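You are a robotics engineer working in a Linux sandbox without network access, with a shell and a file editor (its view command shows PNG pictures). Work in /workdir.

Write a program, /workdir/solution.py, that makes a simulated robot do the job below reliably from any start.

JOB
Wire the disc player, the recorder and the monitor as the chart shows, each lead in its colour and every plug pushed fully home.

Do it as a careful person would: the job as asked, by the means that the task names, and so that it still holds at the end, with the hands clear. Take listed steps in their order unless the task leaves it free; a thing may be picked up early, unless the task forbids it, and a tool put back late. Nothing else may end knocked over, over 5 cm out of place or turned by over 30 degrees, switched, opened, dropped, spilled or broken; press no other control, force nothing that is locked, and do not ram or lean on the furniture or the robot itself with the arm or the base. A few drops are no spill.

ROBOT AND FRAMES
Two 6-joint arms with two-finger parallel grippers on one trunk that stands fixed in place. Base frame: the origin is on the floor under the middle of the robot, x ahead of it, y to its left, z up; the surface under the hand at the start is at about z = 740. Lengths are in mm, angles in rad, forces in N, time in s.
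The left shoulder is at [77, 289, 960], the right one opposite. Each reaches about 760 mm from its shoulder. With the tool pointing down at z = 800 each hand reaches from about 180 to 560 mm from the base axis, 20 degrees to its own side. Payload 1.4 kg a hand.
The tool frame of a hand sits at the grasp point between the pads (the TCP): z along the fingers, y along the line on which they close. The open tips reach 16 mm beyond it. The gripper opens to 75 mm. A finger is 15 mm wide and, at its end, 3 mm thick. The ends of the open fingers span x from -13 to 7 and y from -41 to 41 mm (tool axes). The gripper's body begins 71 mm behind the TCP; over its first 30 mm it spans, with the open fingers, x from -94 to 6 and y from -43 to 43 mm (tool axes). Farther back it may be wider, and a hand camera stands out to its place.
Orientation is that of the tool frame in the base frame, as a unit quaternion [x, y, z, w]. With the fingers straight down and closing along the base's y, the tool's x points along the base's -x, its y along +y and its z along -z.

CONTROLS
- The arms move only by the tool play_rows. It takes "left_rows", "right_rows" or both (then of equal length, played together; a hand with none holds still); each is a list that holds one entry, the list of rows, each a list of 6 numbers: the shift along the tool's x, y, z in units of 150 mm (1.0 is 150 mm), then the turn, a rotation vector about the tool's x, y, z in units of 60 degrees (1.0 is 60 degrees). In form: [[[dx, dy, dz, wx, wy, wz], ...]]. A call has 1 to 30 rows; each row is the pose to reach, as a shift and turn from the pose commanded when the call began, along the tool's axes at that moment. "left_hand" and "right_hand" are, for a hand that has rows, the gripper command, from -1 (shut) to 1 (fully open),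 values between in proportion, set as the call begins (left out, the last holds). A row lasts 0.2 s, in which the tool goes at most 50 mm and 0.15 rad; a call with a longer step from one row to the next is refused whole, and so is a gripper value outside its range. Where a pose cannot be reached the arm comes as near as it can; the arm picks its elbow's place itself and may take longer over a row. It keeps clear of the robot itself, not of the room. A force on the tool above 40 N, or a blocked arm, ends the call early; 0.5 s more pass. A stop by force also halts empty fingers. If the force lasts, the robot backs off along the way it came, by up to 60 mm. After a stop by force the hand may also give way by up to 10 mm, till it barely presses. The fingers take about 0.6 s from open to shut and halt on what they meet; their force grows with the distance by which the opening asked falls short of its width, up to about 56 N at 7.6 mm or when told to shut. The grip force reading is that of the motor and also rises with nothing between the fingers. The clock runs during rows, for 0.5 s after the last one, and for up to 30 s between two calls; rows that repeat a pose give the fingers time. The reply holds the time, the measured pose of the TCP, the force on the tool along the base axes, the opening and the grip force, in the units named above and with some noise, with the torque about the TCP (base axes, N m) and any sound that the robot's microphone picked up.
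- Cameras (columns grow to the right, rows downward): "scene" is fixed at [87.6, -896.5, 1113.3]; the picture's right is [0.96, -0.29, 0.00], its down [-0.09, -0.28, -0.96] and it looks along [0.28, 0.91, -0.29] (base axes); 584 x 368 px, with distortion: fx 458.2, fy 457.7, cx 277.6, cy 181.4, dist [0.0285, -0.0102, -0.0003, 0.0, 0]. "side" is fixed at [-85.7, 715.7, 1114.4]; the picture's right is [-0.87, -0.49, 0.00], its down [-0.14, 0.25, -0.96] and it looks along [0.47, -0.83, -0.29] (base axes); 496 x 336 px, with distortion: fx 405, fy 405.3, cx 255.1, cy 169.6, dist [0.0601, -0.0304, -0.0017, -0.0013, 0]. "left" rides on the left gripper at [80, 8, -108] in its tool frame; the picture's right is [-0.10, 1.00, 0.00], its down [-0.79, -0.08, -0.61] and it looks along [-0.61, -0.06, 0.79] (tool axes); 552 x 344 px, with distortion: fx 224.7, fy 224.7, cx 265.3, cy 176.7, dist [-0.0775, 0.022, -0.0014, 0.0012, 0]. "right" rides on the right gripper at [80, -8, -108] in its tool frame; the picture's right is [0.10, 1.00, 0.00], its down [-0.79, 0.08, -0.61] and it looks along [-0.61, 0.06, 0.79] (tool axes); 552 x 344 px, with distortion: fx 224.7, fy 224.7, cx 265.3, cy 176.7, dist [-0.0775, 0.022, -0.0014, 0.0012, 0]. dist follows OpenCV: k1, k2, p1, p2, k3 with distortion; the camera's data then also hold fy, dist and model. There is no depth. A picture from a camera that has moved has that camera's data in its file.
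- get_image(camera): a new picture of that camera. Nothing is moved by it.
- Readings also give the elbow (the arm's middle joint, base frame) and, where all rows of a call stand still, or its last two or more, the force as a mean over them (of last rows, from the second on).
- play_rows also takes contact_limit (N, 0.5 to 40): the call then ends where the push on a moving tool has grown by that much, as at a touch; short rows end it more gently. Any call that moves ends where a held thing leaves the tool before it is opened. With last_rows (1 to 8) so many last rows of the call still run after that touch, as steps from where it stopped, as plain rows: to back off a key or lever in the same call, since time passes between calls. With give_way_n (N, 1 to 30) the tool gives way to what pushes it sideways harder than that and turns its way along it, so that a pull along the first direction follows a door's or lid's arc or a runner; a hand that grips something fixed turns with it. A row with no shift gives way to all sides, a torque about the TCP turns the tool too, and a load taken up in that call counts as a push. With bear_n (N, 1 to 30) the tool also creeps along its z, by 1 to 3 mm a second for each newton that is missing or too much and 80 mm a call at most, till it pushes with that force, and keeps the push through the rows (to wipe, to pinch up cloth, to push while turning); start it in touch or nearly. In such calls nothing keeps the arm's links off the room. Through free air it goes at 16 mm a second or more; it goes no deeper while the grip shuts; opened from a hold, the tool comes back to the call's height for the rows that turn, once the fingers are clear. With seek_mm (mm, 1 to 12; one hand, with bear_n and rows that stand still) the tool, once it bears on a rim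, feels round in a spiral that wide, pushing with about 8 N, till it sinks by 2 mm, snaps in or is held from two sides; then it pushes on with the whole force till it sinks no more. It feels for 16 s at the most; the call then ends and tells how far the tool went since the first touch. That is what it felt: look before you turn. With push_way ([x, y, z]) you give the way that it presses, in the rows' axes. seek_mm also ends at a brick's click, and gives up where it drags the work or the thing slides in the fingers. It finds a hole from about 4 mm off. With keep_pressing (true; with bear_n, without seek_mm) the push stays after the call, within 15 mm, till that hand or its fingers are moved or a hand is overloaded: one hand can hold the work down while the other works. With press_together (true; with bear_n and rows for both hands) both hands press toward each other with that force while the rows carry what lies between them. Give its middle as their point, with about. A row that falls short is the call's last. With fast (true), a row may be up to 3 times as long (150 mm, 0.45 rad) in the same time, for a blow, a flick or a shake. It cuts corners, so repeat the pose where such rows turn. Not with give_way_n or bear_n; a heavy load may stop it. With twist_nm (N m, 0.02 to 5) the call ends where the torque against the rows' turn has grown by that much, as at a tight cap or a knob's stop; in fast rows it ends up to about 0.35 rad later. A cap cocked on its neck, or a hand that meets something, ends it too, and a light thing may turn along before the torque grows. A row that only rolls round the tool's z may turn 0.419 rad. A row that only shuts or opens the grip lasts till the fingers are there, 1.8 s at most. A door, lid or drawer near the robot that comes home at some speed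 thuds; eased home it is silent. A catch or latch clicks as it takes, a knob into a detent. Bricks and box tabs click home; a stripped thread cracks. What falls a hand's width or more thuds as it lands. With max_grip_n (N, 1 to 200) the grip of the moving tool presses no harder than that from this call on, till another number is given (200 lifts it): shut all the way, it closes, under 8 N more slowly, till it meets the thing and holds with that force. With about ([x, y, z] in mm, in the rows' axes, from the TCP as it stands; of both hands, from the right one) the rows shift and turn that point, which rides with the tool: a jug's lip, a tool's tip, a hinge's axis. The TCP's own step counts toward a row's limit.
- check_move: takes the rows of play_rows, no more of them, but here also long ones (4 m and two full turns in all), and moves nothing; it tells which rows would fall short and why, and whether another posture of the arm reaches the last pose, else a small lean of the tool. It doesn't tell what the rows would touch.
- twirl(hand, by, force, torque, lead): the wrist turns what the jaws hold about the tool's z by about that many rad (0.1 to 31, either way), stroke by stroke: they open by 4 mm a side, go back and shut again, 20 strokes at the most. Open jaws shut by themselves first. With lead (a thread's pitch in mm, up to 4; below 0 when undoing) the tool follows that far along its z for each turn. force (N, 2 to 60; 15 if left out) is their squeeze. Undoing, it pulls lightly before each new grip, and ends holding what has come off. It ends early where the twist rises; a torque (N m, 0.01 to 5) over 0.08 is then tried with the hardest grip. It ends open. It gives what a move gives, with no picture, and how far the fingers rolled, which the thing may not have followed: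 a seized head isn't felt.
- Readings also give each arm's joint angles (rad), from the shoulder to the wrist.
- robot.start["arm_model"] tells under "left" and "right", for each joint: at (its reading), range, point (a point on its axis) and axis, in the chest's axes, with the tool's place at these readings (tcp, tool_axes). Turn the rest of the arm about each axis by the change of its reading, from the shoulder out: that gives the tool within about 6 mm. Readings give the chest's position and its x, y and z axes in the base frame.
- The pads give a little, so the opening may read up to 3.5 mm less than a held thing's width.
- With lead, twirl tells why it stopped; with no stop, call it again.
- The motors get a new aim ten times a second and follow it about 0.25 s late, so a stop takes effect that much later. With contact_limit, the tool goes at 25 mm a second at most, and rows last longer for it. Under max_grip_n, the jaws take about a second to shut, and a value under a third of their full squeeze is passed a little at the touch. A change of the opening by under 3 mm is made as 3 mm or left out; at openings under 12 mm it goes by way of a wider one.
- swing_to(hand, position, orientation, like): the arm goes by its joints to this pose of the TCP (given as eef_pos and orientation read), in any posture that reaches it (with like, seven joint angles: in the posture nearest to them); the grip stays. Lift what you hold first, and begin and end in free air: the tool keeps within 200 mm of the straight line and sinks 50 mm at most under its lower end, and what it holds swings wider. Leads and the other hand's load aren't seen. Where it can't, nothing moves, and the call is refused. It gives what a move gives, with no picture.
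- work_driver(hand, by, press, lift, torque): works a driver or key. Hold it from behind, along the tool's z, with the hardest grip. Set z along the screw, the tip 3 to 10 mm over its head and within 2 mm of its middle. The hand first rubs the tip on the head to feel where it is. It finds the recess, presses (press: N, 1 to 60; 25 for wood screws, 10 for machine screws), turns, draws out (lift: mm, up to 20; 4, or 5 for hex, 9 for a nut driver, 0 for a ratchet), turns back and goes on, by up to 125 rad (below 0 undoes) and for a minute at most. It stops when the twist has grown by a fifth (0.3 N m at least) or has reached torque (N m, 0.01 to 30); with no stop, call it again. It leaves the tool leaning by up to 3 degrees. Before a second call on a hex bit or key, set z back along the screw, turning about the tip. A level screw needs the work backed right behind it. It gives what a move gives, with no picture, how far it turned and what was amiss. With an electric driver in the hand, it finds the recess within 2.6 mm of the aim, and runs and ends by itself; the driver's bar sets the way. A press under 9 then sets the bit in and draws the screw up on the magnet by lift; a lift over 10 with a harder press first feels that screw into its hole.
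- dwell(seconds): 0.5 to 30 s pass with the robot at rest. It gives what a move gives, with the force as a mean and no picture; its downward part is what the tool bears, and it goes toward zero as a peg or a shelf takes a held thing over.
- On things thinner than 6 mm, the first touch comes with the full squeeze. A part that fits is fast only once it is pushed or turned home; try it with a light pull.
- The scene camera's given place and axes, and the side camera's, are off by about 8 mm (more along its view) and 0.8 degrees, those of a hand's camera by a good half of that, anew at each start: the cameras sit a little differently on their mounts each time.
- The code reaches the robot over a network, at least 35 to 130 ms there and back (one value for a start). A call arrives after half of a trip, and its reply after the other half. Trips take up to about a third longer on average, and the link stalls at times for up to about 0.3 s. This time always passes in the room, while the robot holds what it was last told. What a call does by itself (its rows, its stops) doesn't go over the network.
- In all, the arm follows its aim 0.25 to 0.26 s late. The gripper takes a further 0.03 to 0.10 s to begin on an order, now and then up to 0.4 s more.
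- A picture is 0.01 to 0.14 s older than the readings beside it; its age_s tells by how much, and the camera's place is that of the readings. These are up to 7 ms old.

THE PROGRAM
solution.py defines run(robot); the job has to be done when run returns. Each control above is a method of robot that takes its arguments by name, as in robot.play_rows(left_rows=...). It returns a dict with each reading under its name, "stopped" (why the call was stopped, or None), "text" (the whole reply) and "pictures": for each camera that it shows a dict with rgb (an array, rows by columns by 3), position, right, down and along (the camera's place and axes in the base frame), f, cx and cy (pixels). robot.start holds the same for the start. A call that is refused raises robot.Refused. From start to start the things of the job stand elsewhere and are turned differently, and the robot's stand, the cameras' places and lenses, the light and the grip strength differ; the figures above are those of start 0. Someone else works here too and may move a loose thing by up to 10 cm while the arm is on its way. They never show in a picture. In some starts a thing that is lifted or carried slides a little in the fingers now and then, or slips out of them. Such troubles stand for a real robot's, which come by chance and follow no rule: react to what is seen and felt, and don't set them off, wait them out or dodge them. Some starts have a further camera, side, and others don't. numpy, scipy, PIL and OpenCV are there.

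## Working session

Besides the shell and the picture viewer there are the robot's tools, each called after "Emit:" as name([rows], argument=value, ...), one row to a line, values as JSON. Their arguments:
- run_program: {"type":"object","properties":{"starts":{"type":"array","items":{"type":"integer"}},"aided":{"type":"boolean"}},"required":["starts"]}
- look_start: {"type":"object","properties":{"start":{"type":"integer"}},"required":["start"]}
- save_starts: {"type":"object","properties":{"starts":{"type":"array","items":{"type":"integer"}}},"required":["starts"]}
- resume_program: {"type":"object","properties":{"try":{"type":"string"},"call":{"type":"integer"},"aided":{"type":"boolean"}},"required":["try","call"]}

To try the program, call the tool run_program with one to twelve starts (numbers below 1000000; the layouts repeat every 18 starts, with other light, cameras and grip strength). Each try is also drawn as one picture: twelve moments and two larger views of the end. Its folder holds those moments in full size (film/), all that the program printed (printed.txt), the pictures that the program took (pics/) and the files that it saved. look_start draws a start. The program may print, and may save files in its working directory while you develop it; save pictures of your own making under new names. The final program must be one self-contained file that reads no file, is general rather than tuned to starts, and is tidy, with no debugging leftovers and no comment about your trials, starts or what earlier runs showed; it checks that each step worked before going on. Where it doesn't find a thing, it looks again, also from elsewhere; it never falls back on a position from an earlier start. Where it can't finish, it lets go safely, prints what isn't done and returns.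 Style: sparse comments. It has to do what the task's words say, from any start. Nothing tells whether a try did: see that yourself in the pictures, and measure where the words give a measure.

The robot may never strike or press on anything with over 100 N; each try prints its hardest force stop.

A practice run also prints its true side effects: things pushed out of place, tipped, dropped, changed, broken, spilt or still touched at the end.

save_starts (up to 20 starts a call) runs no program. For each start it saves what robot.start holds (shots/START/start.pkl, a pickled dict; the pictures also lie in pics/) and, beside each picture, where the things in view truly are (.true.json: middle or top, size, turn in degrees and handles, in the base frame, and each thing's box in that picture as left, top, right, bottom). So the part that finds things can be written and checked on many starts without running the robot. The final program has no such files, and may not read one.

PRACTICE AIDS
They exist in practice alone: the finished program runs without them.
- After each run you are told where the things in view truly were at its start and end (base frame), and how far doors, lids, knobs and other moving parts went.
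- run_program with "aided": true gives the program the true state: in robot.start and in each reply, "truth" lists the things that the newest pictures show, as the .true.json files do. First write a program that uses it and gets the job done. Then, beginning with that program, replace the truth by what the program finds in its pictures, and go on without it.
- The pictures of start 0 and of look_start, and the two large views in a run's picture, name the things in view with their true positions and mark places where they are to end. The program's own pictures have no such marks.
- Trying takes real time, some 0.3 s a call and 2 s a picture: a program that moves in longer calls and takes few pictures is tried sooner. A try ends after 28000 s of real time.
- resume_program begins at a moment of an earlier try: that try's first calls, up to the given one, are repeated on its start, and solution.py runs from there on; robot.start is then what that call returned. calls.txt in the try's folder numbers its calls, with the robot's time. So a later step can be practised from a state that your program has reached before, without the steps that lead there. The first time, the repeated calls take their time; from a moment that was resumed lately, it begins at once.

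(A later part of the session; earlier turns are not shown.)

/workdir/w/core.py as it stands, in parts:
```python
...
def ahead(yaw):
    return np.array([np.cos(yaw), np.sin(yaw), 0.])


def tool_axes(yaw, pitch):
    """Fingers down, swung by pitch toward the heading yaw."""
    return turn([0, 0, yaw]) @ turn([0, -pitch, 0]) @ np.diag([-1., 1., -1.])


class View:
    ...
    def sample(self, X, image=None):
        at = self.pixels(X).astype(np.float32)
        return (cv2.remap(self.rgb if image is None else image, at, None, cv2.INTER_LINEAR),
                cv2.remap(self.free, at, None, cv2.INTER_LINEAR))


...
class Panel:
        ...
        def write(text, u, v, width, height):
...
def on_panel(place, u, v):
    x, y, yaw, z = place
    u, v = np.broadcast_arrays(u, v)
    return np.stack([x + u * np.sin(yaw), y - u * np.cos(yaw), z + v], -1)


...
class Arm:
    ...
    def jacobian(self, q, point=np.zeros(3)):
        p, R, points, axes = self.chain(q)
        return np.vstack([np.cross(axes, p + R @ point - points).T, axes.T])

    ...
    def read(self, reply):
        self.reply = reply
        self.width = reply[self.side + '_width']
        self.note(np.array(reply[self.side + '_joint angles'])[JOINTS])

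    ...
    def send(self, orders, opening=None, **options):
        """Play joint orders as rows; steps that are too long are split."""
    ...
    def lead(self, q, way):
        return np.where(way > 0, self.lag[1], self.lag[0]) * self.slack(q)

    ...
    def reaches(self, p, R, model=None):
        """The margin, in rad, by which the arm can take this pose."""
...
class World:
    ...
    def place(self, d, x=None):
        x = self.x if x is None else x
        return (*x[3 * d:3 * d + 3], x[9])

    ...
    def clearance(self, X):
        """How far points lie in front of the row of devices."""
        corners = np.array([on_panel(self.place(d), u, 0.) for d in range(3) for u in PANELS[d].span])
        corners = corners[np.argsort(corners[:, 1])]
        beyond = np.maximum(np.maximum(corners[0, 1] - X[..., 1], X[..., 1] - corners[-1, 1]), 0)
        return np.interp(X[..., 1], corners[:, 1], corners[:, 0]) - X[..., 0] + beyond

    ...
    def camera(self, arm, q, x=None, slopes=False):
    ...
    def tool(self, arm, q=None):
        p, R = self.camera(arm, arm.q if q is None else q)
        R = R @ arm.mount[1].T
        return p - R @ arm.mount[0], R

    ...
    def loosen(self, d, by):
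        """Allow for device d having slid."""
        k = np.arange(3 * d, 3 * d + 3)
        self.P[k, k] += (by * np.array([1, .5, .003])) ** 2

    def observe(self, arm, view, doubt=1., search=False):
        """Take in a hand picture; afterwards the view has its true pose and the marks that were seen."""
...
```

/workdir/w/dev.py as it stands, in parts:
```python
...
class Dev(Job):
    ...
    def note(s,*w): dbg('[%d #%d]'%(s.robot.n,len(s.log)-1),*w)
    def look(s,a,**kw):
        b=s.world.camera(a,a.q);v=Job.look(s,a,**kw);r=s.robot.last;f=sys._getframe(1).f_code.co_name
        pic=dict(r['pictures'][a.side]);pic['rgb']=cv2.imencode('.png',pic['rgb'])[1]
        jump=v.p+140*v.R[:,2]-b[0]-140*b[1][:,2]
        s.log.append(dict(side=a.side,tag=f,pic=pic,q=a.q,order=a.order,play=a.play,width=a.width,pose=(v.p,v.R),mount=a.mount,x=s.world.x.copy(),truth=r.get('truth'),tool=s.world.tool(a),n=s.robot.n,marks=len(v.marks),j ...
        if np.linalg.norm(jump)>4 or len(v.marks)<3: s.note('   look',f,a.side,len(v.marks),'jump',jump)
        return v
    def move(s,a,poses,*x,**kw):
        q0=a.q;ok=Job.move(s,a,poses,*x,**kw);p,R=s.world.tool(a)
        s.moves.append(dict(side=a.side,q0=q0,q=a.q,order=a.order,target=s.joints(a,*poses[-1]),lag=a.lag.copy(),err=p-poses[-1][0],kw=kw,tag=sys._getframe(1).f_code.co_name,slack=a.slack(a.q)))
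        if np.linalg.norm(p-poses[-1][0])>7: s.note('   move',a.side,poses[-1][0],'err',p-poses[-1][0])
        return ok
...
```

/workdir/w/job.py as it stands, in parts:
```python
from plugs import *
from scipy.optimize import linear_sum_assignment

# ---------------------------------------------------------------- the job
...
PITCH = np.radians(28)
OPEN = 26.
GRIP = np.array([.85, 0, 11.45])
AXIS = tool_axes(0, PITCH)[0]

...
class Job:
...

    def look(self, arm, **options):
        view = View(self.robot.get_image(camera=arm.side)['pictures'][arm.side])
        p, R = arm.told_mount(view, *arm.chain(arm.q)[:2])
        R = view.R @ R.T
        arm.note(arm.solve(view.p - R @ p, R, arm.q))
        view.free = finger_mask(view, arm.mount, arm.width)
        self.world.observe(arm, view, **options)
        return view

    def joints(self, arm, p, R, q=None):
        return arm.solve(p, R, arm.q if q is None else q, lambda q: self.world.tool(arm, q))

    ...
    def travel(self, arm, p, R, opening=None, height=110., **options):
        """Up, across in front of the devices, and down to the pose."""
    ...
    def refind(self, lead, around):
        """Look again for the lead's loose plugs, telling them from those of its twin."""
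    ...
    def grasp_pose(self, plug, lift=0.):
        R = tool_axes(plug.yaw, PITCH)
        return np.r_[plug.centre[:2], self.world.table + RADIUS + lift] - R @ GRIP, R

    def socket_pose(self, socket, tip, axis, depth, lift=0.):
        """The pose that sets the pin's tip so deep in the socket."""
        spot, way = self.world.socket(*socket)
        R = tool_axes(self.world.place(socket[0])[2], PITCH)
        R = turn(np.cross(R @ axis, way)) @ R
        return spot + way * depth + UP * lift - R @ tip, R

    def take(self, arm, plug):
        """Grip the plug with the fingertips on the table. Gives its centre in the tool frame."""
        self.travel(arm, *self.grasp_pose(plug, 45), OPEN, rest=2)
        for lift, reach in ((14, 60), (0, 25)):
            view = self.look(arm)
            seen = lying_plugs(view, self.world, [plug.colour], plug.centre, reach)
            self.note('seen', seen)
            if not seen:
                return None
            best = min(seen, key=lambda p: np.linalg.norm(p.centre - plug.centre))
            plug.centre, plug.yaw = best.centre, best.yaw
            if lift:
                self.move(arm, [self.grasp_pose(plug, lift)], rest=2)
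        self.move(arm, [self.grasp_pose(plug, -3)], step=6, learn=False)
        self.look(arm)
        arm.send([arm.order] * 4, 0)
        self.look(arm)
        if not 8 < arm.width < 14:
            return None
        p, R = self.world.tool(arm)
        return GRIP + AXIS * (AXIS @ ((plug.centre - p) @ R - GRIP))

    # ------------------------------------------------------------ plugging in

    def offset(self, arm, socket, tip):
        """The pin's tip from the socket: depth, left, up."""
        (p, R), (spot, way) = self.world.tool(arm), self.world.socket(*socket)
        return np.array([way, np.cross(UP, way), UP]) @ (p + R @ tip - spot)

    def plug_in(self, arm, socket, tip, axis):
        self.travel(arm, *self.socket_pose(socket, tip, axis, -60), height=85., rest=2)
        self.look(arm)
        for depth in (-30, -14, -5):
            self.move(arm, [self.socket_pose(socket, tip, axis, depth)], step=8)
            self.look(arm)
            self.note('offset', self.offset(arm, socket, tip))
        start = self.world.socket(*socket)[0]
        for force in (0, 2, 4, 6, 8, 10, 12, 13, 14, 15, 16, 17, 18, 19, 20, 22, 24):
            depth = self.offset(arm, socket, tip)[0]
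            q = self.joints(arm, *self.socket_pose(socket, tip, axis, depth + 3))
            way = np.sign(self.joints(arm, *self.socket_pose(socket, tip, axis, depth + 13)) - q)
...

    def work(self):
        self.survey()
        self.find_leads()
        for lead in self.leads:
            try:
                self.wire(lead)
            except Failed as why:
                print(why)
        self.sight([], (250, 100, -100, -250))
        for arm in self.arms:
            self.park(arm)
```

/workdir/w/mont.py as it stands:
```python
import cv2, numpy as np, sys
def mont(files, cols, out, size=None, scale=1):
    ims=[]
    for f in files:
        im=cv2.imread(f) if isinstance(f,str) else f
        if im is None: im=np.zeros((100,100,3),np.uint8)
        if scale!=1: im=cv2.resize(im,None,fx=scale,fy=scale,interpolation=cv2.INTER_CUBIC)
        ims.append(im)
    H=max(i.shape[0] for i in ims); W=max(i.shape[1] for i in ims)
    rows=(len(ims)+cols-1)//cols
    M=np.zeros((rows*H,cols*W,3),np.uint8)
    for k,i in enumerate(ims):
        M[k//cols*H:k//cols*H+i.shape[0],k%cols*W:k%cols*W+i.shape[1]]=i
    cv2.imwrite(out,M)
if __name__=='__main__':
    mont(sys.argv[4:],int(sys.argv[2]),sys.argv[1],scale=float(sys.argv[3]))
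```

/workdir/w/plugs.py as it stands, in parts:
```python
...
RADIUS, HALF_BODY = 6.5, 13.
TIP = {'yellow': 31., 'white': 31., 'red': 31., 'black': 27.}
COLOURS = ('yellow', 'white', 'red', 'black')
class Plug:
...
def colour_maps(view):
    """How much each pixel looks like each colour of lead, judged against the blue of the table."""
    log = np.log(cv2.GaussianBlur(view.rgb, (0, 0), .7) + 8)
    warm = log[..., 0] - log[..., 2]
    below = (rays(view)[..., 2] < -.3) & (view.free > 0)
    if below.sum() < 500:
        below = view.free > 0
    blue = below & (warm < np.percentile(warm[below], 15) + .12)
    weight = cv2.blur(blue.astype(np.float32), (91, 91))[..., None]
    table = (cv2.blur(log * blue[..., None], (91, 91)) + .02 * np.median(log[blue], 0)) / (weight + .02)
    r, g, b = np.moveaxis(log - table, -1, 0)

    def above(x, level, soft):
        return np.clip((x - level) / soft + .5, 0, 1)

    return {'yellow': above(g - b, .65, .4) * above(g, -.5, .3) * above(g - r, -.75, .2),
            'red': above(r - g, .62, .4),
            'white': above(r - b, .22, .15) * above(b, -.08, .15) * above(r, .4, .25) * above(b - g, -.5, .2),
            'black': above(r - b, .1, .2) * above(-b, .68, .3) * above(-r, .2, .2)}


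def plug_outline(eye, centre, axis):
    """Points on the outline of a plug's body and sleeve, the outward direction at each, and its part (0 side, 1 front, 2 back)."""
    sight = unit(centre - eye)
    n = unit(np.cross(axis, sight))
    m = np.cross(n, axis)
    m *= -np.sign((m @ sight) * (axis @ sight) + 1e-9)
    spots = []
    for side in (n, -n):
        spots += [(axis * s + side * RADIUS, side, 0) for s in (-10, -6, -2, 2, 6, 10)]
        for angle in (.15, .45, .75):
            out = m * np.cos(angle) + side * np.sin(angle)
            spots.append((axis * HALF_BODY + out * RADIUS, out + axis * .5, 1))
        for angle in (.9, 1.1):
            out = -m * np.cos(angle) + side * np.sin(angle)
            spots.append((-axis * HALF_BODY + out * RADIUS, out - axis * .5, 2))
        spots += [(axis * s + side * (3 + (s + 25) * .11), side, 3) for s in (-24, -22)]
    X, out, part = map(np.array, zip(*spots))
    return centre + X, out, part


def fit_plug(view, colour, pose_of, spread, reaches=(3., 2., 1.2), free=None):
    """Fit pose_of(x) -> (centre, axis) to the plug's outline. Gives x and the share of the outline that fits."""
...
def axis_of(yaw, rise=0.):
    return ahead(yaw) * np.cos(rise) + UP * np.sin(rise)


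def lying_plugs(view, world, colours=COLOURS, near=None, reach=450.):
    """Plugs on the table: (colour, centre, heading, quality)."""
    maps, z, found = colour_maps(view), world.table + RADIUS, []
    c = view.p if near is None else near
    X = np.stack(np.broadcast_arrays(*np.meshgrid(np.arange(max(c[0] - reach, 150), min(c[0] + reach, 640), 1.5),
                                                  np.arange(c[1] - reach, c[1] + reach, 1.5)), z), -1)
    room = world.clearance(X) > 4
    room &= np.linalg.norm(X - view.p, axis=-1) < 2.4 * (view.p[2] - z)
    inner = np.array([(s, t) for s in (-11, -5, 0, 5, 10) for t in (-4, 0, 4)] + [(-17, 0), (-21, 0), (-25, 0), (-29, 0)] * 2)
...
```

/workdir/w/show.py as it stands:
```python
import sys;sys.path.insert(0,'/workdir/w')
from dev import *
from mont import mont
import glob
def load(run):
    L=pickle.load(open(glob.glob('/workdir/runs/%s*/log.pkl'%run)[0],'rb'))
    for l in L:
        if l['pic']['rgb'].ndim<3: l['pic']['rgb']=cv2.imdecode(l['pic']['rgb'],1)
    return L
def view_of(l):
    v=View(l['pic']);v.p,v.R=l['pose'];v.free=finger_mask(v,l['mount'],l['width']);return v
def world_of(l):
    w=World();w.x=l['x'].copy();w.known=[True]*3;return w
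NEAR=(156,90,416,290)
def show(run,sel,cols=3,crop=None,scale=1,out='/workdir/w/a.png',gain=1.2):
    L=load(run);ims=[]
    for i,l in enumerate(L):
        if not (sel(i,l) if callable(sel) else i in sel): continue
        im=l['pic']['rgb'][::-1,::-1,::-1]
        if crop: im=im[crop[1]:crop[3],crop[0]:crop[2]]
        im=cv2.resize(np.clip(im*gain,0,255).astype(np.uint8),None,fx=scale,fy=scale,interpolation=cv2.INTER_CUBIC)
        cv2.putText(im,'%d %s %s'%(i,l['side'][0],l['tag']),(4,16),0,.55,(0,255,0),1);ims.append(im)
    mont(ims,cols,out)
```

View /workdir/w/a.png

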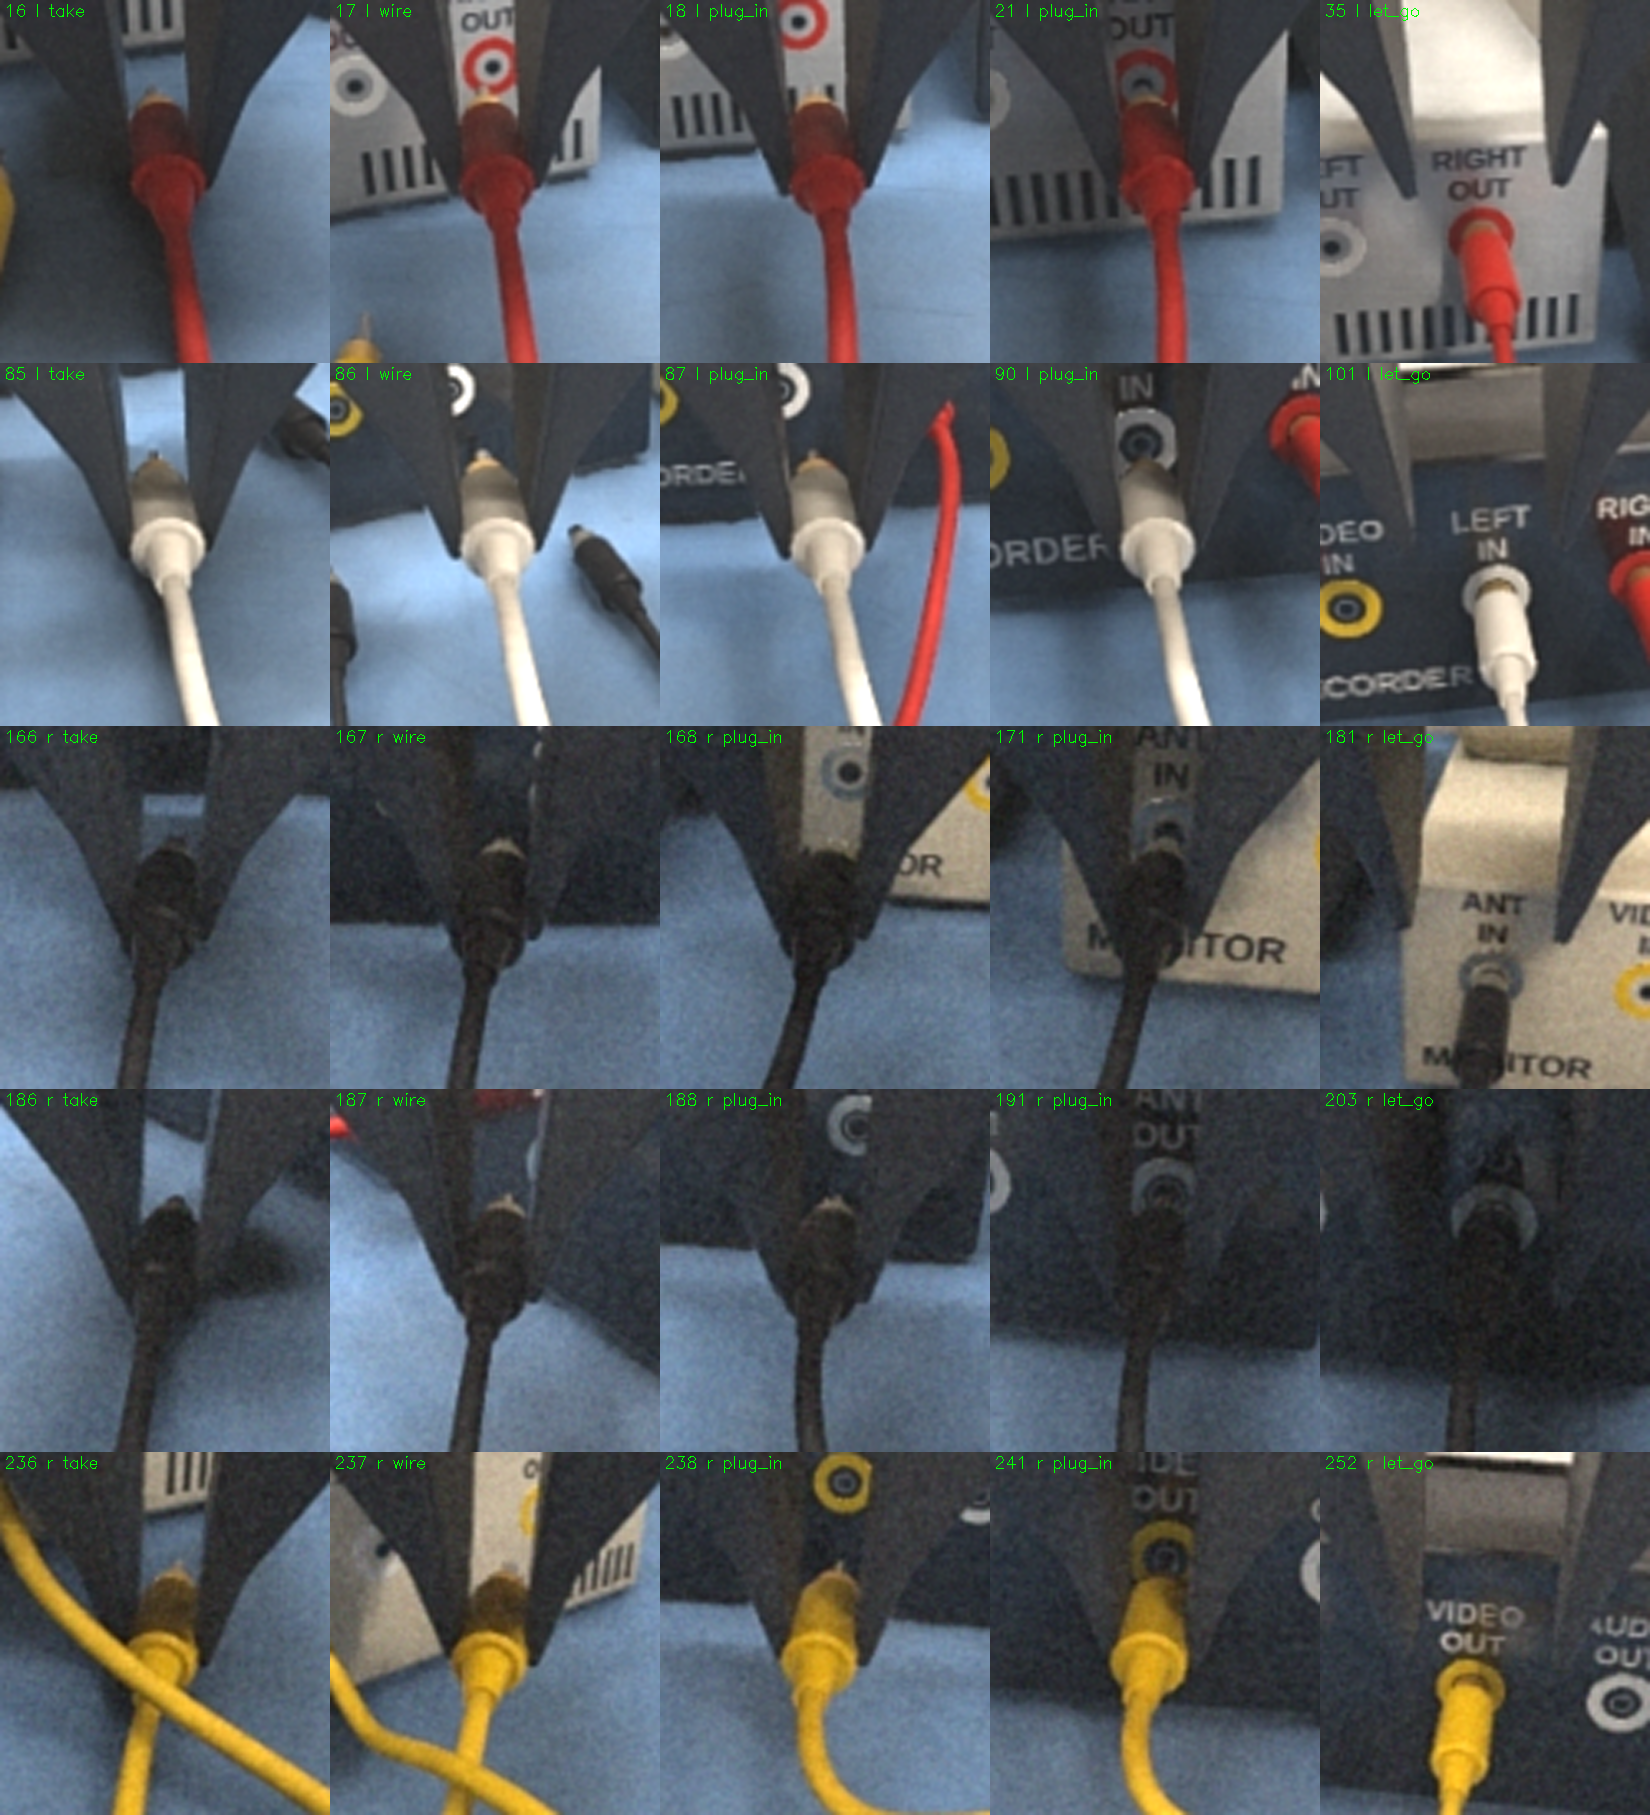

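```bash
cd /workdir/w; python - <<'E'
s=open('plugs.py').read()
a=s.index("    return {'yellow': above(g - b");b=s.index('def plug_outline')
s=s[:a]+'''    return {'yellow': above(g - b, .65, .4) * above(g, -.8, .3) * above(g - r, -.75, .2),
            'red': above(r - g, .62, .4),
            'white': above(r - b, .3, .15) * above(b, -.45, .2) * above(r, .12, .25) * above(b - g, -.5, .2),
            'black': above(r - b, .1, .2) * above(-b, .68, .3) * above(-r, .2, .2),
            'table': above(b - r, -.3, .15) * above(b, -.9, .3) * above(-r, -.45, .2)}


'''+s[b:]
a=s.index('def lying_plugs')
s=s[:a]+'''def lying_plugs(view, world, colours, near=None, reach=450., heading=None):
    """The plugs on the table, within reach of a point and roughly of one heading if these are given."""
    maps, z, found = colour_maps(view), world.table + RADIUS, []
    c = view.p if near is None else near
    X = np.stack(np.broadcast_arrays(*np.meshgrid(c[0] + np.arange(-reach, reach, 1.5),
                                                  c[1] + np.arange(-reach, reach, 1.5)), z), -1)
    room = (world.clearance(X) > 6) & (np.linalg.norm(X - view.p, axis=-1) < 2.4 * (view.p[2] - z))
    inner = np.array([(s, t) for s in (-11, -5, 0, 5, 10) for t in (-4, 0, 4)] + [(-17, 0), (-21, 0), (-25, 0), (-29, 0)] * 2)
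    outer = np.array([(s, t) for s in (-8, 0, 8) for t in (-10, 10)] + [(-30, -7), (-30, 7), (27, 0), (30, 0), (33, 0), (36, 0)])
    ring = np.array([ahead(a) * r for a in np.arange(0, 6.2, .3) for r in (22, 32)])
    shifts = np.array([(s, t) for s in (-9, -6, -3, 0, 3, 6, 9) for t in (-2, 0, 2)])
    yaws = np.radians(np.arange(-180, 180, 7.5)) if heading is None else heading + np.radians(np.arange(-35, 36, 5))
    A = np.array([[ahead(y), ahead(y + np.pi / 2)] for y in yaws])
    for colour in colours:
        seen = maps[colour].astype(np.float32) * view.free
        mass = cv2.GaussianBlur(view.sample(X, seen)[0] * room, (0, 0), 3.5)
        peaks = np.argwhere((mass == cv2.dilate(mass, np.ones((5, 5)))) & (mass > .45))
        tries = []
        for j, i in sorted(peaks, key=lambda k: -mass[tuple(k)])[:40]:
            table, free = view.sample(X[j, i] + ring[None], maps['table'].astype(np.float32))
            if (table * free).sum() < .4 * free.sum():
                continue
            centres = X[j, i] + shifts @ A
            inside, outside = (view.sample((centres[:, :, None] + (k @ A)[:, None]).reshape(-1, len(k), 3), seen)[0].mean(1)
                               for k in (inner, outer))
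            k = (inside - outside).argmax()
            tries.append(((inside - outside)[k], centres.reshape(-1, 3)[k], yaws[k // len(shifts)]))
        kept = []
        for score, centre, yaw in sorted(tries, key=lambda t: -t[0]):
            if score < .55 or any(np.linalg.norm(centre - k.centre) < 12 for k in kept):
                continue
            x, quality = fit_plug(view, colour, lambda x: (centre + [x[0], x[1], 0], axis_of(yaw + x[2])),
                                  np.array([5, 5, .2]))
            if quality > .5:
                centre, yaw = centre + [x[0], x[1], 0], yaw + x[2]
            if all(np.linalg.norm(centre - k.centre) > 11 for k in kept):
                steep = (view.p[2] - z) / np.linalg.norm(centre - view.p)
                kept.append(Plug(colour, centre, yaw, quality * score ** 3 * steep))
        found += kept
    return found
'''
open('plugs.py','w').write(s)
E
cat > t5.py <<'E'
from show import *
L=load('012')
for i,l in enumerate(L):
    if l['tag']=='take' and l['width']>15:
        v=view_of(l);p,R=l['tool'];t=time.time()
        print(i,lying_plugs(v,world_of(l),[l['lead']],p+R@GRIP,30,np.arctan2(*(R@AXIS)[1::-1])),'%.2f'%(time.time()-t))
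for i in (6,7,8,9,10,11,139,232,102):
    l=L[i];t=time.time();print(i,lying_plugs(view_of(l),world_of(l),COLOURS),'%.2f'%(time.time()-t))
E
python t5.py
```

```text
13 [<red 418 222 -5° w0.64>] 0.09
14 [<red 419 222 -5° w0.49>] 0.05
15 [<red 419 221 -5° w0.31>] 0.07
37 [<red 438 114 -14° w0.66>] 0.10
38 [<red 440 114 -14° w0.52>] 0.10
39 [<red 440 114 -14° w0.40>] 0.09
59 [<white 387 -199 -31° w0.66>] 0.08
60 [<white 390 -201 -30° w0.41>] 0.06
64 [<white 388 -199 -29° w0.64>] 0.11
68 [<white 388 -199 -30° w0.68>] 0.09
69 [<white 391 -201 -30° w0.39>] 0.06
73 [<white 388 -199 -31° w0.66>] 0.07
77 [<white 388 -199 -30° w0.66>] 0.10
78 [<white 391 -201 -30° w0.34>] 0.07
82 [<white 389 -102 -16° w0.66>] 0.06
83 [<white 393 -103 -17° w0.41>] 0.06
84 [<white 393 -102 -17° w0.36>] 0.05
103 [<white 392 23 -63° w0.35>, <white 349 40 -38° w0.28>] 0.09
104 [<white 422 54 -171° w0.22>, <white 370 53 -173° w0.14>] 0.14
108 [<white 392 23 -66° w0.45>] 0.07
109 [<white 392 23 -65° w0.12>] 0.07
113 [<white 392 22 -62° w0.35>, <white 352 37 -36° w0.23>] 0.11
114 [<white 389 29 -61° w0.10>] 0.09
118 [<white 392 23 -66° w0.42>, <white 353 40 -31° w0.28>] 0.16
119 [<white 388 32 -67° w0.09>] 0.06
123 [<yellow 400 257 -7° w0.65>] 0.06
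124 [<yellow 400 257 -7° w0.50>] 0.06
125 [<yellow 399 258 -7° w0.32>] 0.07
140 [<yellow 410 322 52° w0.66>] 0.14
141 [<yellow 412 323 51° w0.53>] 0.09
142 [<yellow 412 324 51° w0.44>] 0.08
163 [<black 430 -152 -7° w0.63>] 0.07
164 [<black 431 -153 -9° w0.45>] 0.07
165 [<black 429 -152 -9° w0.23>] 0.14
183 [<black 445 -82 48° w0.62>] 0.09
184 [<black 444 -83 48° w0.48>] 0.06
185 [<black 443 -85 51° w0.34>] 0.06
207 [<yellow 439 -453 1° w0.66>] 0.13
208 [<yellow 439 -452 2° w0.54>] 0.08
209 [<yellow 438 -452 2° w0.39>] 0.08
233 [<yellow 448 -353 -49° w0.41>] 0.06
234 [<yellow 457 -351 -46° w0.36>] 0.06
235 [<yellow 460 -352 -48° w0.30>, <yellow 442 -331 -49° w0.18>] 0.12
6 [<yellow 431 -455 -0° w0.64>, <black 425 -154 -6° w0.38>, <black 437 -75 -10° w0.26>] 0.36
7 [<yellow 431 -455 -2° w0.56>, <yellow 431 -376 -1° w0.58>, <red 415 143 -2° w0.18>, <black 426 -153 -8° w0.45>, <black 437 -74 -7° w0.44>] 0.44
8 [<yellow 432 -377 -2° w0.50>, <yellow 430 -456 1° w0.27>, <yellow 399 257 -6° w0.27>, <yellow 409 337 -7° w0.18>, <white 345 -269 -29° w0.58>, <white 386 -201 -29° w0.59>, <white 389 -105 -18° w0.64>, <white 393 -18 -19° w0.64>, <red 411 141 -3° w0.50>, <red 420 222 -2° w0.30>, <black 426 -154 -9° w0.43>] 0.83
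9 [<yellow 398 256 -6° w0.58>, <yellow 408 336 -7° w0.52>, <white 386 -201 -34° w0.43>, <white 344 -269 -31° w0.47>, <white 392 -18 -20° w0.60>, <white 389 -105 -20° w0.54>, <white 559 505 -165° w0.06>, <red 410 141 -5° w0.72>, <red 418 221 -4° w0.64>, <black 425 -152 -11° w0.49>, <black 192 -154 -98° w0.26>, <black 436 -74 -10° w0.48>] 0.77
10 [<yellow 408 335 -7° w0.64>, <yellow 399 255 -9° w0.73>, <white 393 -18 -20° w0.44>, <white 389 -105 -22° w0.32>, <white 378 -202 163° w0.22>, <white 184 12 -90° w0.17>, <red 410 141 -6° w0.71>, <black 298 568 8° w0.46>, <black 436 -72 -9° w0.32>, <black 421 -151 167° w0.18>] 0.72
11 [<yellow 407 336 -8° w0.63>, <yellow 397 256 -9° w0.57>, <white 392 -18 -23° w0.37>, <white 186 160 -90° w0.09>, <red 417 221 -7° w0.68>, <red 410 141 -8° w0.54>] 0.62
139 [<yellow 411 322 51° w0.60>, <yellow 505 100 175° w0.24>, <white 388 -201 -36° w0.38>, <white 397 13 -67° w0.42>, <white 356 80 127° w0.34>, <white 409 43 -15° w0.17>, <white 382 53 -45° w0.14>, <white 500 54 -177° w0.14>, <white 338 109 113° w0.12>, <black 437 -71 -10° w0.43>, <black 426 -148 -5° w0.22>] 0.80
232 [<yellow 445 -350 -50° w0.52>, <yellow 505 174 -173° w0.14>, <white 350 -267 -28° w0.67>, <white 395 18 -68° w0.46>, <white 393 -201 -29° w0.59>, <white 352 119 100° w0.19>, <white 375 176 135° w0.11>, <white 389 166 -38° w0.12>, <white 493 125 178° w0.13>, <red 496 80 -179° w0.10>, <red 434 216 45° w0.05>] 0.70
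102 [<yellow 397 259 -6° w0.59>, <yellow 406 339 -6° w0.35>, <yellow 435 -375 -4° w0.20>, <white 387 -198 -29° w0.50>, <white 347 -267 -28° w0.46>, <white 393 22 -66° w0.38>, <white 445 47 -12° w0.18>, <white 352 129 135° w0.10>, <black 427 -150 -9° w0.53>, <black 192 -201 97° w0.22>, <black 438 -70 -9° w0.47>] 0.74
```

```bash
cd /workdir/w; cat > t6.py <<'E'
from show import *
class Rb: pass
r=Rb();r.start=pickle.load(open('/workdir/shots/0/start.pkl','rb'))
A={s:Arm(r,s) for s in('left','right')}
L=load('012');F=(0, 2, 4, 6, 8, 10, 12, 13, 14, 15, 16, 17, 18, 19, 20, 22, 24)
for i0,d in((21,0),(45,1),(90,1),(148,0),(171,2),(191,1),(215,2),(241,1)):
    l=L[i0];a=A[l['side']];a.mount=l['mount'];w0=world_of(l);way=ahead(w0.place(d)[2]);T=GRIP+AXIS*31
    def dep(w,l):
        a.play=l['play'];p,R=w.tool(a,l['q']);return (p+R@T-on_panel(w.place(d),0,0.))@way
    k=i0+1;rows=[]
    while L[k+1]['tag']=='plug_in':
        rows.append((F[k-i0-1],dep(world_of(L[k]),L[k]),dep(w0,L[k]),L[k]['force'][0]));k+=1
    rows=np.array(rows);print(i0,d);print(' F   ',rows[:,0]);print(' seen',rows[:,1]);print(' felt-seen',rows[:,2]-rows[:,1]);print(' fx',rows[:,3])
E
python t6.py
```

```text
21 0
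 F    [ 0.  2.  4.  6.  8. 10. 12. 13. 14. 15. 16.]
 seen [-1.7  1.2  6.   7.1  7.9  9.8 12.2 12.1 12.1 12.5 15.9]
 felt-seen [-0.1  0.4  1.5  2.3  3.   4.2  4.1  4.6  4.9  5.8 15.6]
 fx [ -4.8  -6.8 -10.6 -12.7 -16.4 -16.9 -18.9 -22.3 -22.  -21.2 -17.5]
45 1
 F    [ 0.  2.  4.  6.  8. 10. 12. 13. 14.]
 seen [-3.8  0.1  5.1  6.6  7.7 11.7 12.  12.1 12.2]
 felt-seen [-0.1  0.4  1.   1.8  2.5  2.5  3.2  3.5  3.9]
 fx [ -6.9  -7.1  -9.2 -11.6 -15.4 -15.3 -22.1 -22.5 -24.2]
90 1
 F    [ 0.  2.  4.  6.  8. 10. 12. 13.]
 seen [-2.7  2.2  5.8  7.7  8.8 11.5 13.  13.1]
 felt-seen [0.  0.5 1.  1.5 2.2 2.8 3.6 4. ]
 fx [ -5.8  -8.3  -9.  -12.9 -16.8 -15.3 -20.7 -22.5]
148 0
 F    [ 0.  2.  4.  6.  8. 10. 12. 13. 14. 15.]
 seen [-3.3  0.9  5.   6.9 10.3 11.4 11.4 11.4 11.4 11.6]
 felt-seen [ 0.   0.5  1.   1.9  2.7  3.3  4.1  4.4  5.  14.5]
 fx [ -5.2  -7.2  -9.5 -13.6 -14.9 -19.2 -21.7 -22.7 -21.7 -17.3]
171 2
 F    [ 0.  2.  4.  6.  8. 10. 12.]
 seen [ 4.5  8.3 10.4 10.9 11.8 12.  12.4]
 felt-seen [0.1 0.7 1.6 2.3 3.  3.6 4.5]
 fx [ -6.   -7.5 -10.5 -13.3 -16.  -17.7 -18.6]
191 1
 F    [ 0.  2.  4.  6.  8. 10. 12. 13. 14. 15.]
 seen [ 1.3  4.3  6.   5.9  6.5  7.   7.1  7.6 11.  10.6]
 felt-seen [0.  0.9 2.5 3.4 4.2 5.3 6.  6.4 6.7 7.9]
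 fx [ -6.3  -7.7 -11.2 -13.3 -16.1 -16.5 -19.8 -18.6 -20.  -26.2]
215 2
 F    [ 0.  2.  4.  6.  8. 10. 12. 13. 14. 15. 16. 17.]
 seen [-4.3 -0.3  3.2  7.4  8.5  9.1  9.6 10.1 10.3 13.5 14.1 14.1]
 felt-seen [-0.1  0.3  1.   1.1  1.8  2.4  2.9  3.1  3.5  3.8  4.1  4.3]
 fx [ -5.6  -5.8  -9.5 -11.7 -15.2 -18.1 -20.  -22.1 -22.6 -20.3 -26.5 -26.6]
241 1
 F    [ 0.  2.  4.  6.  8. 10. 12. 13.]
 seen [-0.6  1.6  5.8  6.6  6.7  6.5 10.6 10.3]
 felt-seen [0.2 0.6 1.4 2.7 4.  4.9 5.  6.5]
 fx [ -6.7  -8.3 -10.8 -14.8 -15.5 -18.1 -18.  -23.2]
```

```bash
cd /workdir/w; python - <<'E'
s=open('job.py').read()
s=s.replace('''    def look(self, arm, **options):
''','''    def look(self, arm, world=None, **options):
''').replace("        self.world.observe(arm, view, **options)\n","        (world or self.world).observe(arm, view, **options)\n")
a=s.index('    def take(self');b=s.index('    def work(self')
s=s[:a]+'''    def take(self, arm, plug):
        """Grip the plug with the fingertips on the table. Gives its centre in the tool frame."""
        for _ in range(3):
            self.travel(arm, *self.grasp_pose(plug, 45), OPEN, rest=2)
            view = self.look(arm)
            seen = (lying_plugs(view, self.world, [plug.colour], plug.centre, 22, plug.yaw)
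                    or lying_plugs(view, self.world, [plug.colour], plug.centre, 60))
            self.note('seen', seen)
            if not seen:
                return None
            best = max(seen, key=lambda p: p.worth)
            there = np.linalg.norm(best.centre - plug.centre) < 15 and np.cos(best.yaw - plug.yaw) > .9
            plug.centre, plug.yaw = best.centre, best.yaw
            if there or arm.reaches(*self.grasp_pose(plug)) < .05:
                break
        if not there:
            return None
        self.move(arm, [self.grasp_pose(plug, 14)], rest=2)
        seen = lying_plugs(self.look(arm), self.world, [plug.colour], plug.centre, 18, plug.yaw)
        self.note('seen', seen)
        if seen and seen[0].worth > .2:
            plug.centre, plug.yaw = seen[0].centre, seen[0].yaw
        self.move(arm, [self.grasp_pose(plug, -2.5)], step=6, learn=False)
        p, R = self.world.tool(arm)
        arm.send([arm.q] * 4, 0)
        self.look(arm)
        if not 8 < arm.width < 14:
            return None
        return GRIP + AXIS * (AXIS @ ((plug.centre - p) @ R - GRIP))

    def put_down(self, arm, plug, spot, yaw):
        plug.centre, plug.yaw = np.r_[spot, plug.centre[2]], yaw
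        self.travel(arm, *self.grasp_pose(plug, 8), height=70.)
        self.move(arm, [self.grasp_pose(plug, -1)], step=5, learn=False)
        self.let_go(arm)

    def let_go(self, arm):
        arm.send([arm.q] * 3, OPEN)
        p, R = self.world.tool(arm)
        self.move(arm, [(p + UP * 20 - R @ AXIS * 3, R), (p + UP * 45 - R @ AXIS * 25, R)], rest=2)

    # ------------------------------------------------------------ plugging in

    def offset(self, arm, socket, tip, world=None):
        """The pin's tip from the socket: depth, left, up."""
        world = world or self.world
        (p, R), (spot, way) = world.tool(arm), world.socket(*socket)
        return np.array([way, np.cross(UP, way), UP]) @ (p + R @ tip - spot)

    def seen_offset(self, arm, socket, tip):
        """The same from a picture, which holds when the arm bends or the device slides."""
        world = copy.deepcopy(self.world)
        world.loosen(socket[0], 8)
        self.look(arm, world, doubt=2)
        return self.offset(arm, socket, tip, world)

    def press(self, arm, socket, tip, axis, force):
        """Push along the socket with this force. Gives the depth by the joints' readings."""
        depth = self.offset(arm, socket, tip)[0] - GIVE * force
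        q = self.joints(arm, *self.socket_pose(socket, tip, axis, depth + 4))
        way = np.sign(self.joints(arm, *self.socket_pose(socket, tip, axis, depth + 14), q) - q)
        load = arm.jacobian(q, tip)[:3].T @ self.world.socket(*socket)[1] * force / 1000 / STIFFNESS
        arm.send([q + arm.lead(q, way) + load] * 2)
        return self.offset(arm, socket, tip)[0] - GIVE * force

    def relax(self, arm):
        arm.send([(arm.q + arm.order) / 2, arm.q, arm.q])

    def plug_in(self, arm, socket, colour, centre, axis):
        tip, home = centre + axis * TIP[colour], TIP[colour] - 18.5
        spot, way = self.world.socket(*socket)
        R = tool_axes(self.world.place(socket[0])[2], .1)
        self.travel(arm, spot - way * 75 + UP * 25 - R @ tip, R, height=85., rest=2)
        self.look(arm)
        for depth, lift in ((-25, 0), (-9, 0)):
            poses = [self.socket_pose(socket, tip, axis, -32, 15)] * (depth < -20)
            self.move(arm, poses + [self.socket_pose(socket, tip, axis, depth)], step=25 if poses else 8)
            self.look(arm)
            self.note('offset', self.offset(arm, socket, tip))
        self.move(arm, [self.socket_pose(socket, tip, axis, -4)], step=8)
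        heard, felt, stall = False, None, None
        for force in np.r_[0, 2, 4, 6:27:1.5]:
            before, felt = felt, self.press(arm, socket, tip, axis, force)
            heard = 'snap' in arm.reply['text']
            self.note('push', force, round(felt, 1), arm.reply[arm.side + '_wrist_force'])
            if force == 6 or heard or (force > 6 and (felt - before > 1.5 or force > 25)):
                seen = self.seen_offset(arm, socket, tip)
                stall = seen[0] if stall is None else stall
                self.note('    seen', seen, 'slid', round(felt - seen[0], 1))
                if heard or seen[0] > stall + 3.3 or felt - seen[0] > 5 or seen[0] < home - 11:
                    break
        if heard or seen[0] > stall + 3.3:
            self.press(arm, socket, tip, axis, force)
        self.relax(arm)
        self.world.loosen(socket[0], 3 + abs(felt - seen[0]))
        self.look(arm, doubt=2)
        self.note('RESULT', socket, 'heard' if heard else 'silent', 'force', force, 'stall %.1f' % stall, 'end', self.offset(arm, socket, tip), 'slid %.1f' % (felt - seen[0]))

    def choose(self, lead):
        """The next plug, its socket, and the arm for both; the plugs do not pass each other."""
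        options = []
        for plug, socket, arm in itertools.product(lead.plugs, lead.open, self.arms):
            pose = self.socket_pose(socket, GRIP + AXIS * TIP[lead.colour], AXIS, 12)
            grasp, insert = arm.reaches(*self.grasp_pose(plug)), arm.reaches(*pose)
            cost = 3000 * (grasp < .1) + 1000 * (insert < .1) - 50 * min(grasp, insert, .7)
            if len(lead.open) == 2:
                mate, = [p for p in lead.plugs if p is not plug]
                side = 1 if socket == lead.sockets[0] else -1
                cost += np.linalg.norm(mate.centre - pose[0])
                cost += 500 * (side * (plug.centre[1] - mate.centre[1]) < 0) + 400 * (side * (pose[0][1] - mate.centre[1]) < 45)
            options.append((cost, plug, socket, arm, insert >= .1))
        return min(options, key=lambda o: o[0])[1:]

    def wire(self, lead):
        for _ in range(6):
            if not lead.open:
                break
            ys = [p.centre[1] for p in lead.plugs] + [self.world.socket(*s)[0][1] for s in lead.sockets if s not in lead.open]
            self.refind(lead, np.mean(ys))
            plug, socket, arm, direct = self.choose(lead)
            self.note('next', plug, socket, arm.side, direct)
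            centre = self.take(arm, plug)
            if centre is None:
                self.let_go(arm)
                continue
            self.note('held', centre, arm.width)
            if not direct:
                self.put_down(arm, plug, [370, -60 * arm.sign], 0)
                continue
            self.plug_in(arm, socket, lead.colour, centre, AXIS)
            self.let_go(arm)
            self.look(arm)
            lead.open.remove(socket)
            lead.plugs.remove(plug)

'''+s[b:]
s=s.replace("OPEN = 26.\n","OPEN = 26.\nGIVE = .33\n").replace("from plugs import *\n","from plugs import *\nimport copy\n")
open('job.py','w').write(s)
s=open('dev.py').read()
s=s.replace("def look(s,a,**kw):\n        b=s.world.camera(a,a.q);v=Job.look(s,a,**kw);","def look(s,a,world=None,**kw):\n        w=world or s.world;b=w.camera(a,a.q);v=Job.look(s,a,world,**kw);").replace("x=s.world.x.copy(),truth=r.get('truth'),tool=s.world.tool(a)","x=w.x.copy(),truth=r.get('truth'),tool=w.tool(a)").replace("if np.linalg.norm(jump)>4 or","if np.linalg.norm(jump)>8 or")
open('dev.py','w').write(s)
E
```

```text
(no output)
```

Emit:
run_program(starts=[1,2,3,4], aided=true)

```text
start 1: the program ran to its end; ended at 594 s after 437 calls; force stops 0; side effects: none; picture: runs/013_start1/film.png
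truly, at the start (base frame, mm): yellow lead middle [235.0, 224.0, 743.0]; yellow plug middle [332.0, 280.0, 746.0], turned -81.0 degrees; yellow plug middle [345.0, 201.0, 746.0], turned -81.0 degrees; white lead middle [279.0, 24.0, 743.0]; white plug middle [388.0, 11.0, 746.0], turned -118.0 degrees; white plug middle [350.0, -59.0, 746.0], turned -118.0 degrees; red lead middle [319.0, 135.0, 743.0]; red plug middle [427.0, 165.0, 746.0], turned -95.0 degrees; red plug middle [420.0, 85.0, 746.0], turned -95.0 degrees; black lead middle [294.0, -96.0, 743.0]; black plug middle [399.0, -112.0, 746.0], turned -120.0 degrees; black plug middle [359.0, -181.0, 746.0], turned -120.0 degrees; yellow lead middle [270.0, -461.0, 743.0]; yellow plug middle [360.0, -394.0, 746.0], turned -74.0 degrees; yellow plug middle [382.0, -471.0, 746.0], turned -74.0 degrees; white lead middle [289.0, -268.0, 743.0]
truly, at the end (base frame, mm): yellow lead middle [371.0, 168.0, 763.0]; yellow plug middle [477.0, 247.0, 785.0], turned -92.0 degrees; yellow plug middle [452.0, 72.0, 785.0], turned -90.0 degrees; white lead middle [338.0, 69.0, 757.0]; white plug middle [419.0, 148.0, 747.0], turned -71.0 degrees; white plug middle [452.0, 32.0, 785.0], turned -90.0 degrees; red lead middle [419.0, 107.0, 796.0]; red plug middle [474.0, 168.0, 785.0], turned -92.0 degrees; red plug middle [452.0, -8.0, 785.0], turned -90.0 degrees; black lead middle [373.0, -288.0, 766.0]; black plug middle [449.0, -223.0, 785.0], turned -90.0 degrees; black plug middle [484.0, -325.0, 785.0], turned -90.0 degrees; yellow lead middle [383.0, -256.0, 772.0]; yellow plug middle [452.0, -138.0, 785.0], turned -90.0 degrees; yellow plug middle [486.0, -367.0, 785.0], turned -91.0 degrees; white lead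 middle [390.0, -297.0, 768.0]

start 2: the program ran to its end; ended at 771 s after 462 calls; force stops 1, the hardest at 40 N; side effects: none; picture: runs/013_start2/film.png
truly, at the start (base frame, mm): yellow lead middle [369.0, 351.0, 743.0]; yellow plug middle [453.0, 426.0, 746.0], turned -69.0 degrees; yellow plug middle [482.0, 352.0, 746.0], turned -69.0 degrees; white lead middle [389.0, 83.0, 743.0]; white plug middle [495.0, 107.0, 746.0], turned -99.0 degrees; white plug middle [483.0, 28.0, 746.0], turned -99.0 degrees; red lead middle [365.0, 194.0, 743.0]; red plug middle [471.0, 228.0, 746.0], turned -93.0 degrees; red plug middle [467.0, 148.0, 746.0], turned -93.0 degrees; black lead middle [316.0, 94.0, 744.0]; black plug middle [423.0, 90.0, 747.0], turned -112.0 degrees; black plug middle [391.0, 17.0, 746.0], turned -114.0 degrees; yellow lead middle [379.0, -245.0, 743.0]; yellow plug middle [467.0, -175.0, 746.0], turned -73.0 degrees; yellow plug middle [491.0, -251.0, 746.0], turned -73.0 degrees; white lead middle [243.0, -94.0, 742.0]
truly, at the end (base frame, mm): yellow lead middle [369.0, 351.0, 743.0]; yellow plug middle [453.0, 426.0, 746.0], turned -69.0 degrees; yellow plug middle [482.0, 352.0, 746.0], turned -69.0 degrees; white lead middle [383.0, 66.0, 743.0]; white plug middle [495.0, 106.0, 747.0], turned -94.0 degrees; white plug middle [466.0, -15.0, 747.0], turned -108.0 degrees; red lead middle [466.0, 152.0, 765.0]; red plug middle [554.0, 249.0, 785.0], turned -85.0 degrees; red plug middle [567.0, 74.0, 785.0], turned -83.0 degrees; black lead middle [469.0, -168.0, 761.0]; black plug middle [589.0, -140.0, 785.0], turned -84.0 degrees; black plug middle [533.0, -225.0, 784.0], turned -91.0 degrees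; yellow lead middle [462.0, -165.0, 754.0]; yellow plug middle [563.0, -52.0, 748.0], turned -72.0 degrees; yellow plug middle [536.0, -267.0, 785.0], turned -90.0 degrees; white lead middle [437.0, -251.0, 755.0]

start 3: the program ran to its end; ended at 563 s after 389 calls; force stops 0; side effects: none; picture: runs/013_start3/film.png
truly, at the start (base frame, mm): yellow lead middle [323.0, 314.0, 743.0]; yellow plug middle [433.0, 338.0, 746.0], turned -99.0 degrees; yellow plug middle [421.0, 259.0, 746.0], turned -99.0 degrees; white lead middle [309.0, 34.0, 743.0]; white plug middle [414.0, 64.0, 746.0], turned -96.0 degrees; white plug middle [407.0, -15.0, 746.0], turned -95.0 degrees; red lead middle [265.0, 132.0, 744.0]; red plug middle [376.0, 112.0, 746.0], turned -121.0 degrees; red plug middle [333.0, 45.0, 747.0], turned -121.0 degrees; black lead middle [281.0, -59.0, 743.0]; black plug middle [388.0, -65.0, 746.0], turned -115.0 degrees; black plug middle [354.0, -137.0, 746.0], turned -115.0 degrees; yellow lead middle [267.0, -389.0, 743.0]; yellow plug middle [369.0, -340.0, 746.0], turned -85.0 degrees; yellow plug middle [375.0, -420.0, 746.0], turned -85.0 degrees; white lead middle [343.0, -197.0, 743.0]
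truly, at the end (base frame, mm): yellow lead middle [341.0, 230.0, 744.0]; yellow plug middle [443.0, 299.0, 747.0], turned -77.0 degrees; yellow plug middle [444.0, 160.0, 747.0], turned -103.0 degrees; white lead middle [354.0, 126.0, 743.0]; white plug middle [454.0, 178.0, 747.0], turned -84.0 degrees; white plug middle [457.0, 87.0, 747.0], turned -87.0 degrees; red lead middle [382.0, 195.0, 780.0]; red plug middle [447.0, 264.0, 785.0], turned -101.0 degrees; red plug middle [475.0, 105.0, 785.0], turned -104.0 degrees; black lead middle [410.0, -219.0, 774.0]; black plug middle [517.0, -224.0, 749.0], turned -117.0 degrees; black plug middle [484.0, -275.0, 785.0], turned -90.0 degrees; yellow lead middle [327.0, -266.0, 748.0]; yellow plug middle [371.0, -134.0, 747.0], turned -37.0 degrees; yellow plug middle [447.0, -316.0, 786.0], turned -88.0 degrees; white lead middle [422.0, -204.0, 777.0]

start 4: the program ran to its end; ended at 797 s after 521 calls; force stops 1, the hardest at 40 N; side effects: none; picture: runs/013_start4/film.png
truly, at the start (base frame, mm): yellow lead middle [244.0, 364.0, 743.0]; yellow plug middle [337.0, 427.0, 746.0], turned -77.0 degrees; yellow plug middle [355.0, 349.0, 746.0], turned -77.0 degrees; white lead middle [241.0, 61.0, 743.0]; white plug middle [347.0, 88.0, 747.0], turned -97.0 degrees; white plug middle [337.0, 8.0, 746.0], turned -97.0 degrees; red lead middle [285.0, 204.0, 743.0]; red plug middle [361.0, 287.0, 746.0], turned -63.0 degrees; red plug middle [397.0, 216.0, 746.0], turned -63.0 degrees; black lead middle [349.0, 118.0, 743.0]; black plug middle [456.0, 123.0, 746.0], turned -109.0 degrees; black plug middle [430.0, 47.0, 746.0], turned -109.0 degrees; yellow lead middle [266.0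, -244.0, 743.0]; yellow plug middle [377.0, -226.0, 746.0], turned -102.0 degrees; yellow plug middle [361.0, -304.0, 746.0], turned -102.0 degrees; white lead middle [234.0, -81.0, 743.0]
truly, at the end (base frame, mm): yellow lead middle [400.0, 294.0, 754.0]; yellow plug middle [510.0, 364.0, 747.0], turned -80.0 degrees; yellow plug middle [492.0, 228.0, 785.0], turned -92.0 degrees; white lead middle [371.0, 221.0, 753.0]; white plug middle [455.0, 276.0, 747.0], turned -88.0 degrees; white plug middle [484.0, 188.0, 784.0], turned -90.0 degrees; red lead middle [440.0, 236.0, 765.0]; red plug middle [573.0, 303.0, 785.0], turned -72.0 degrees; red plug middle [490.0, 148.0, 785.0], turned -92.0 degrees; black lead middle [461.0, -171.0, 786.0]; black plug middle [482.0, -68.0, 785.0], turned -88.0 degrees; black plug middle [492.0, -176.0, 785.0], turned -93.0 degrees; yellow lead middle [406.0, -97.0, 768.0]; yellow plug middle [487.0, 18.0, 785.0], turned -91.0 degrees; yellow plug middle [492.0, -218.0, 785.0], turned -93.0 degrees; white lead middle [410.0, -138.0, 767.0]
```

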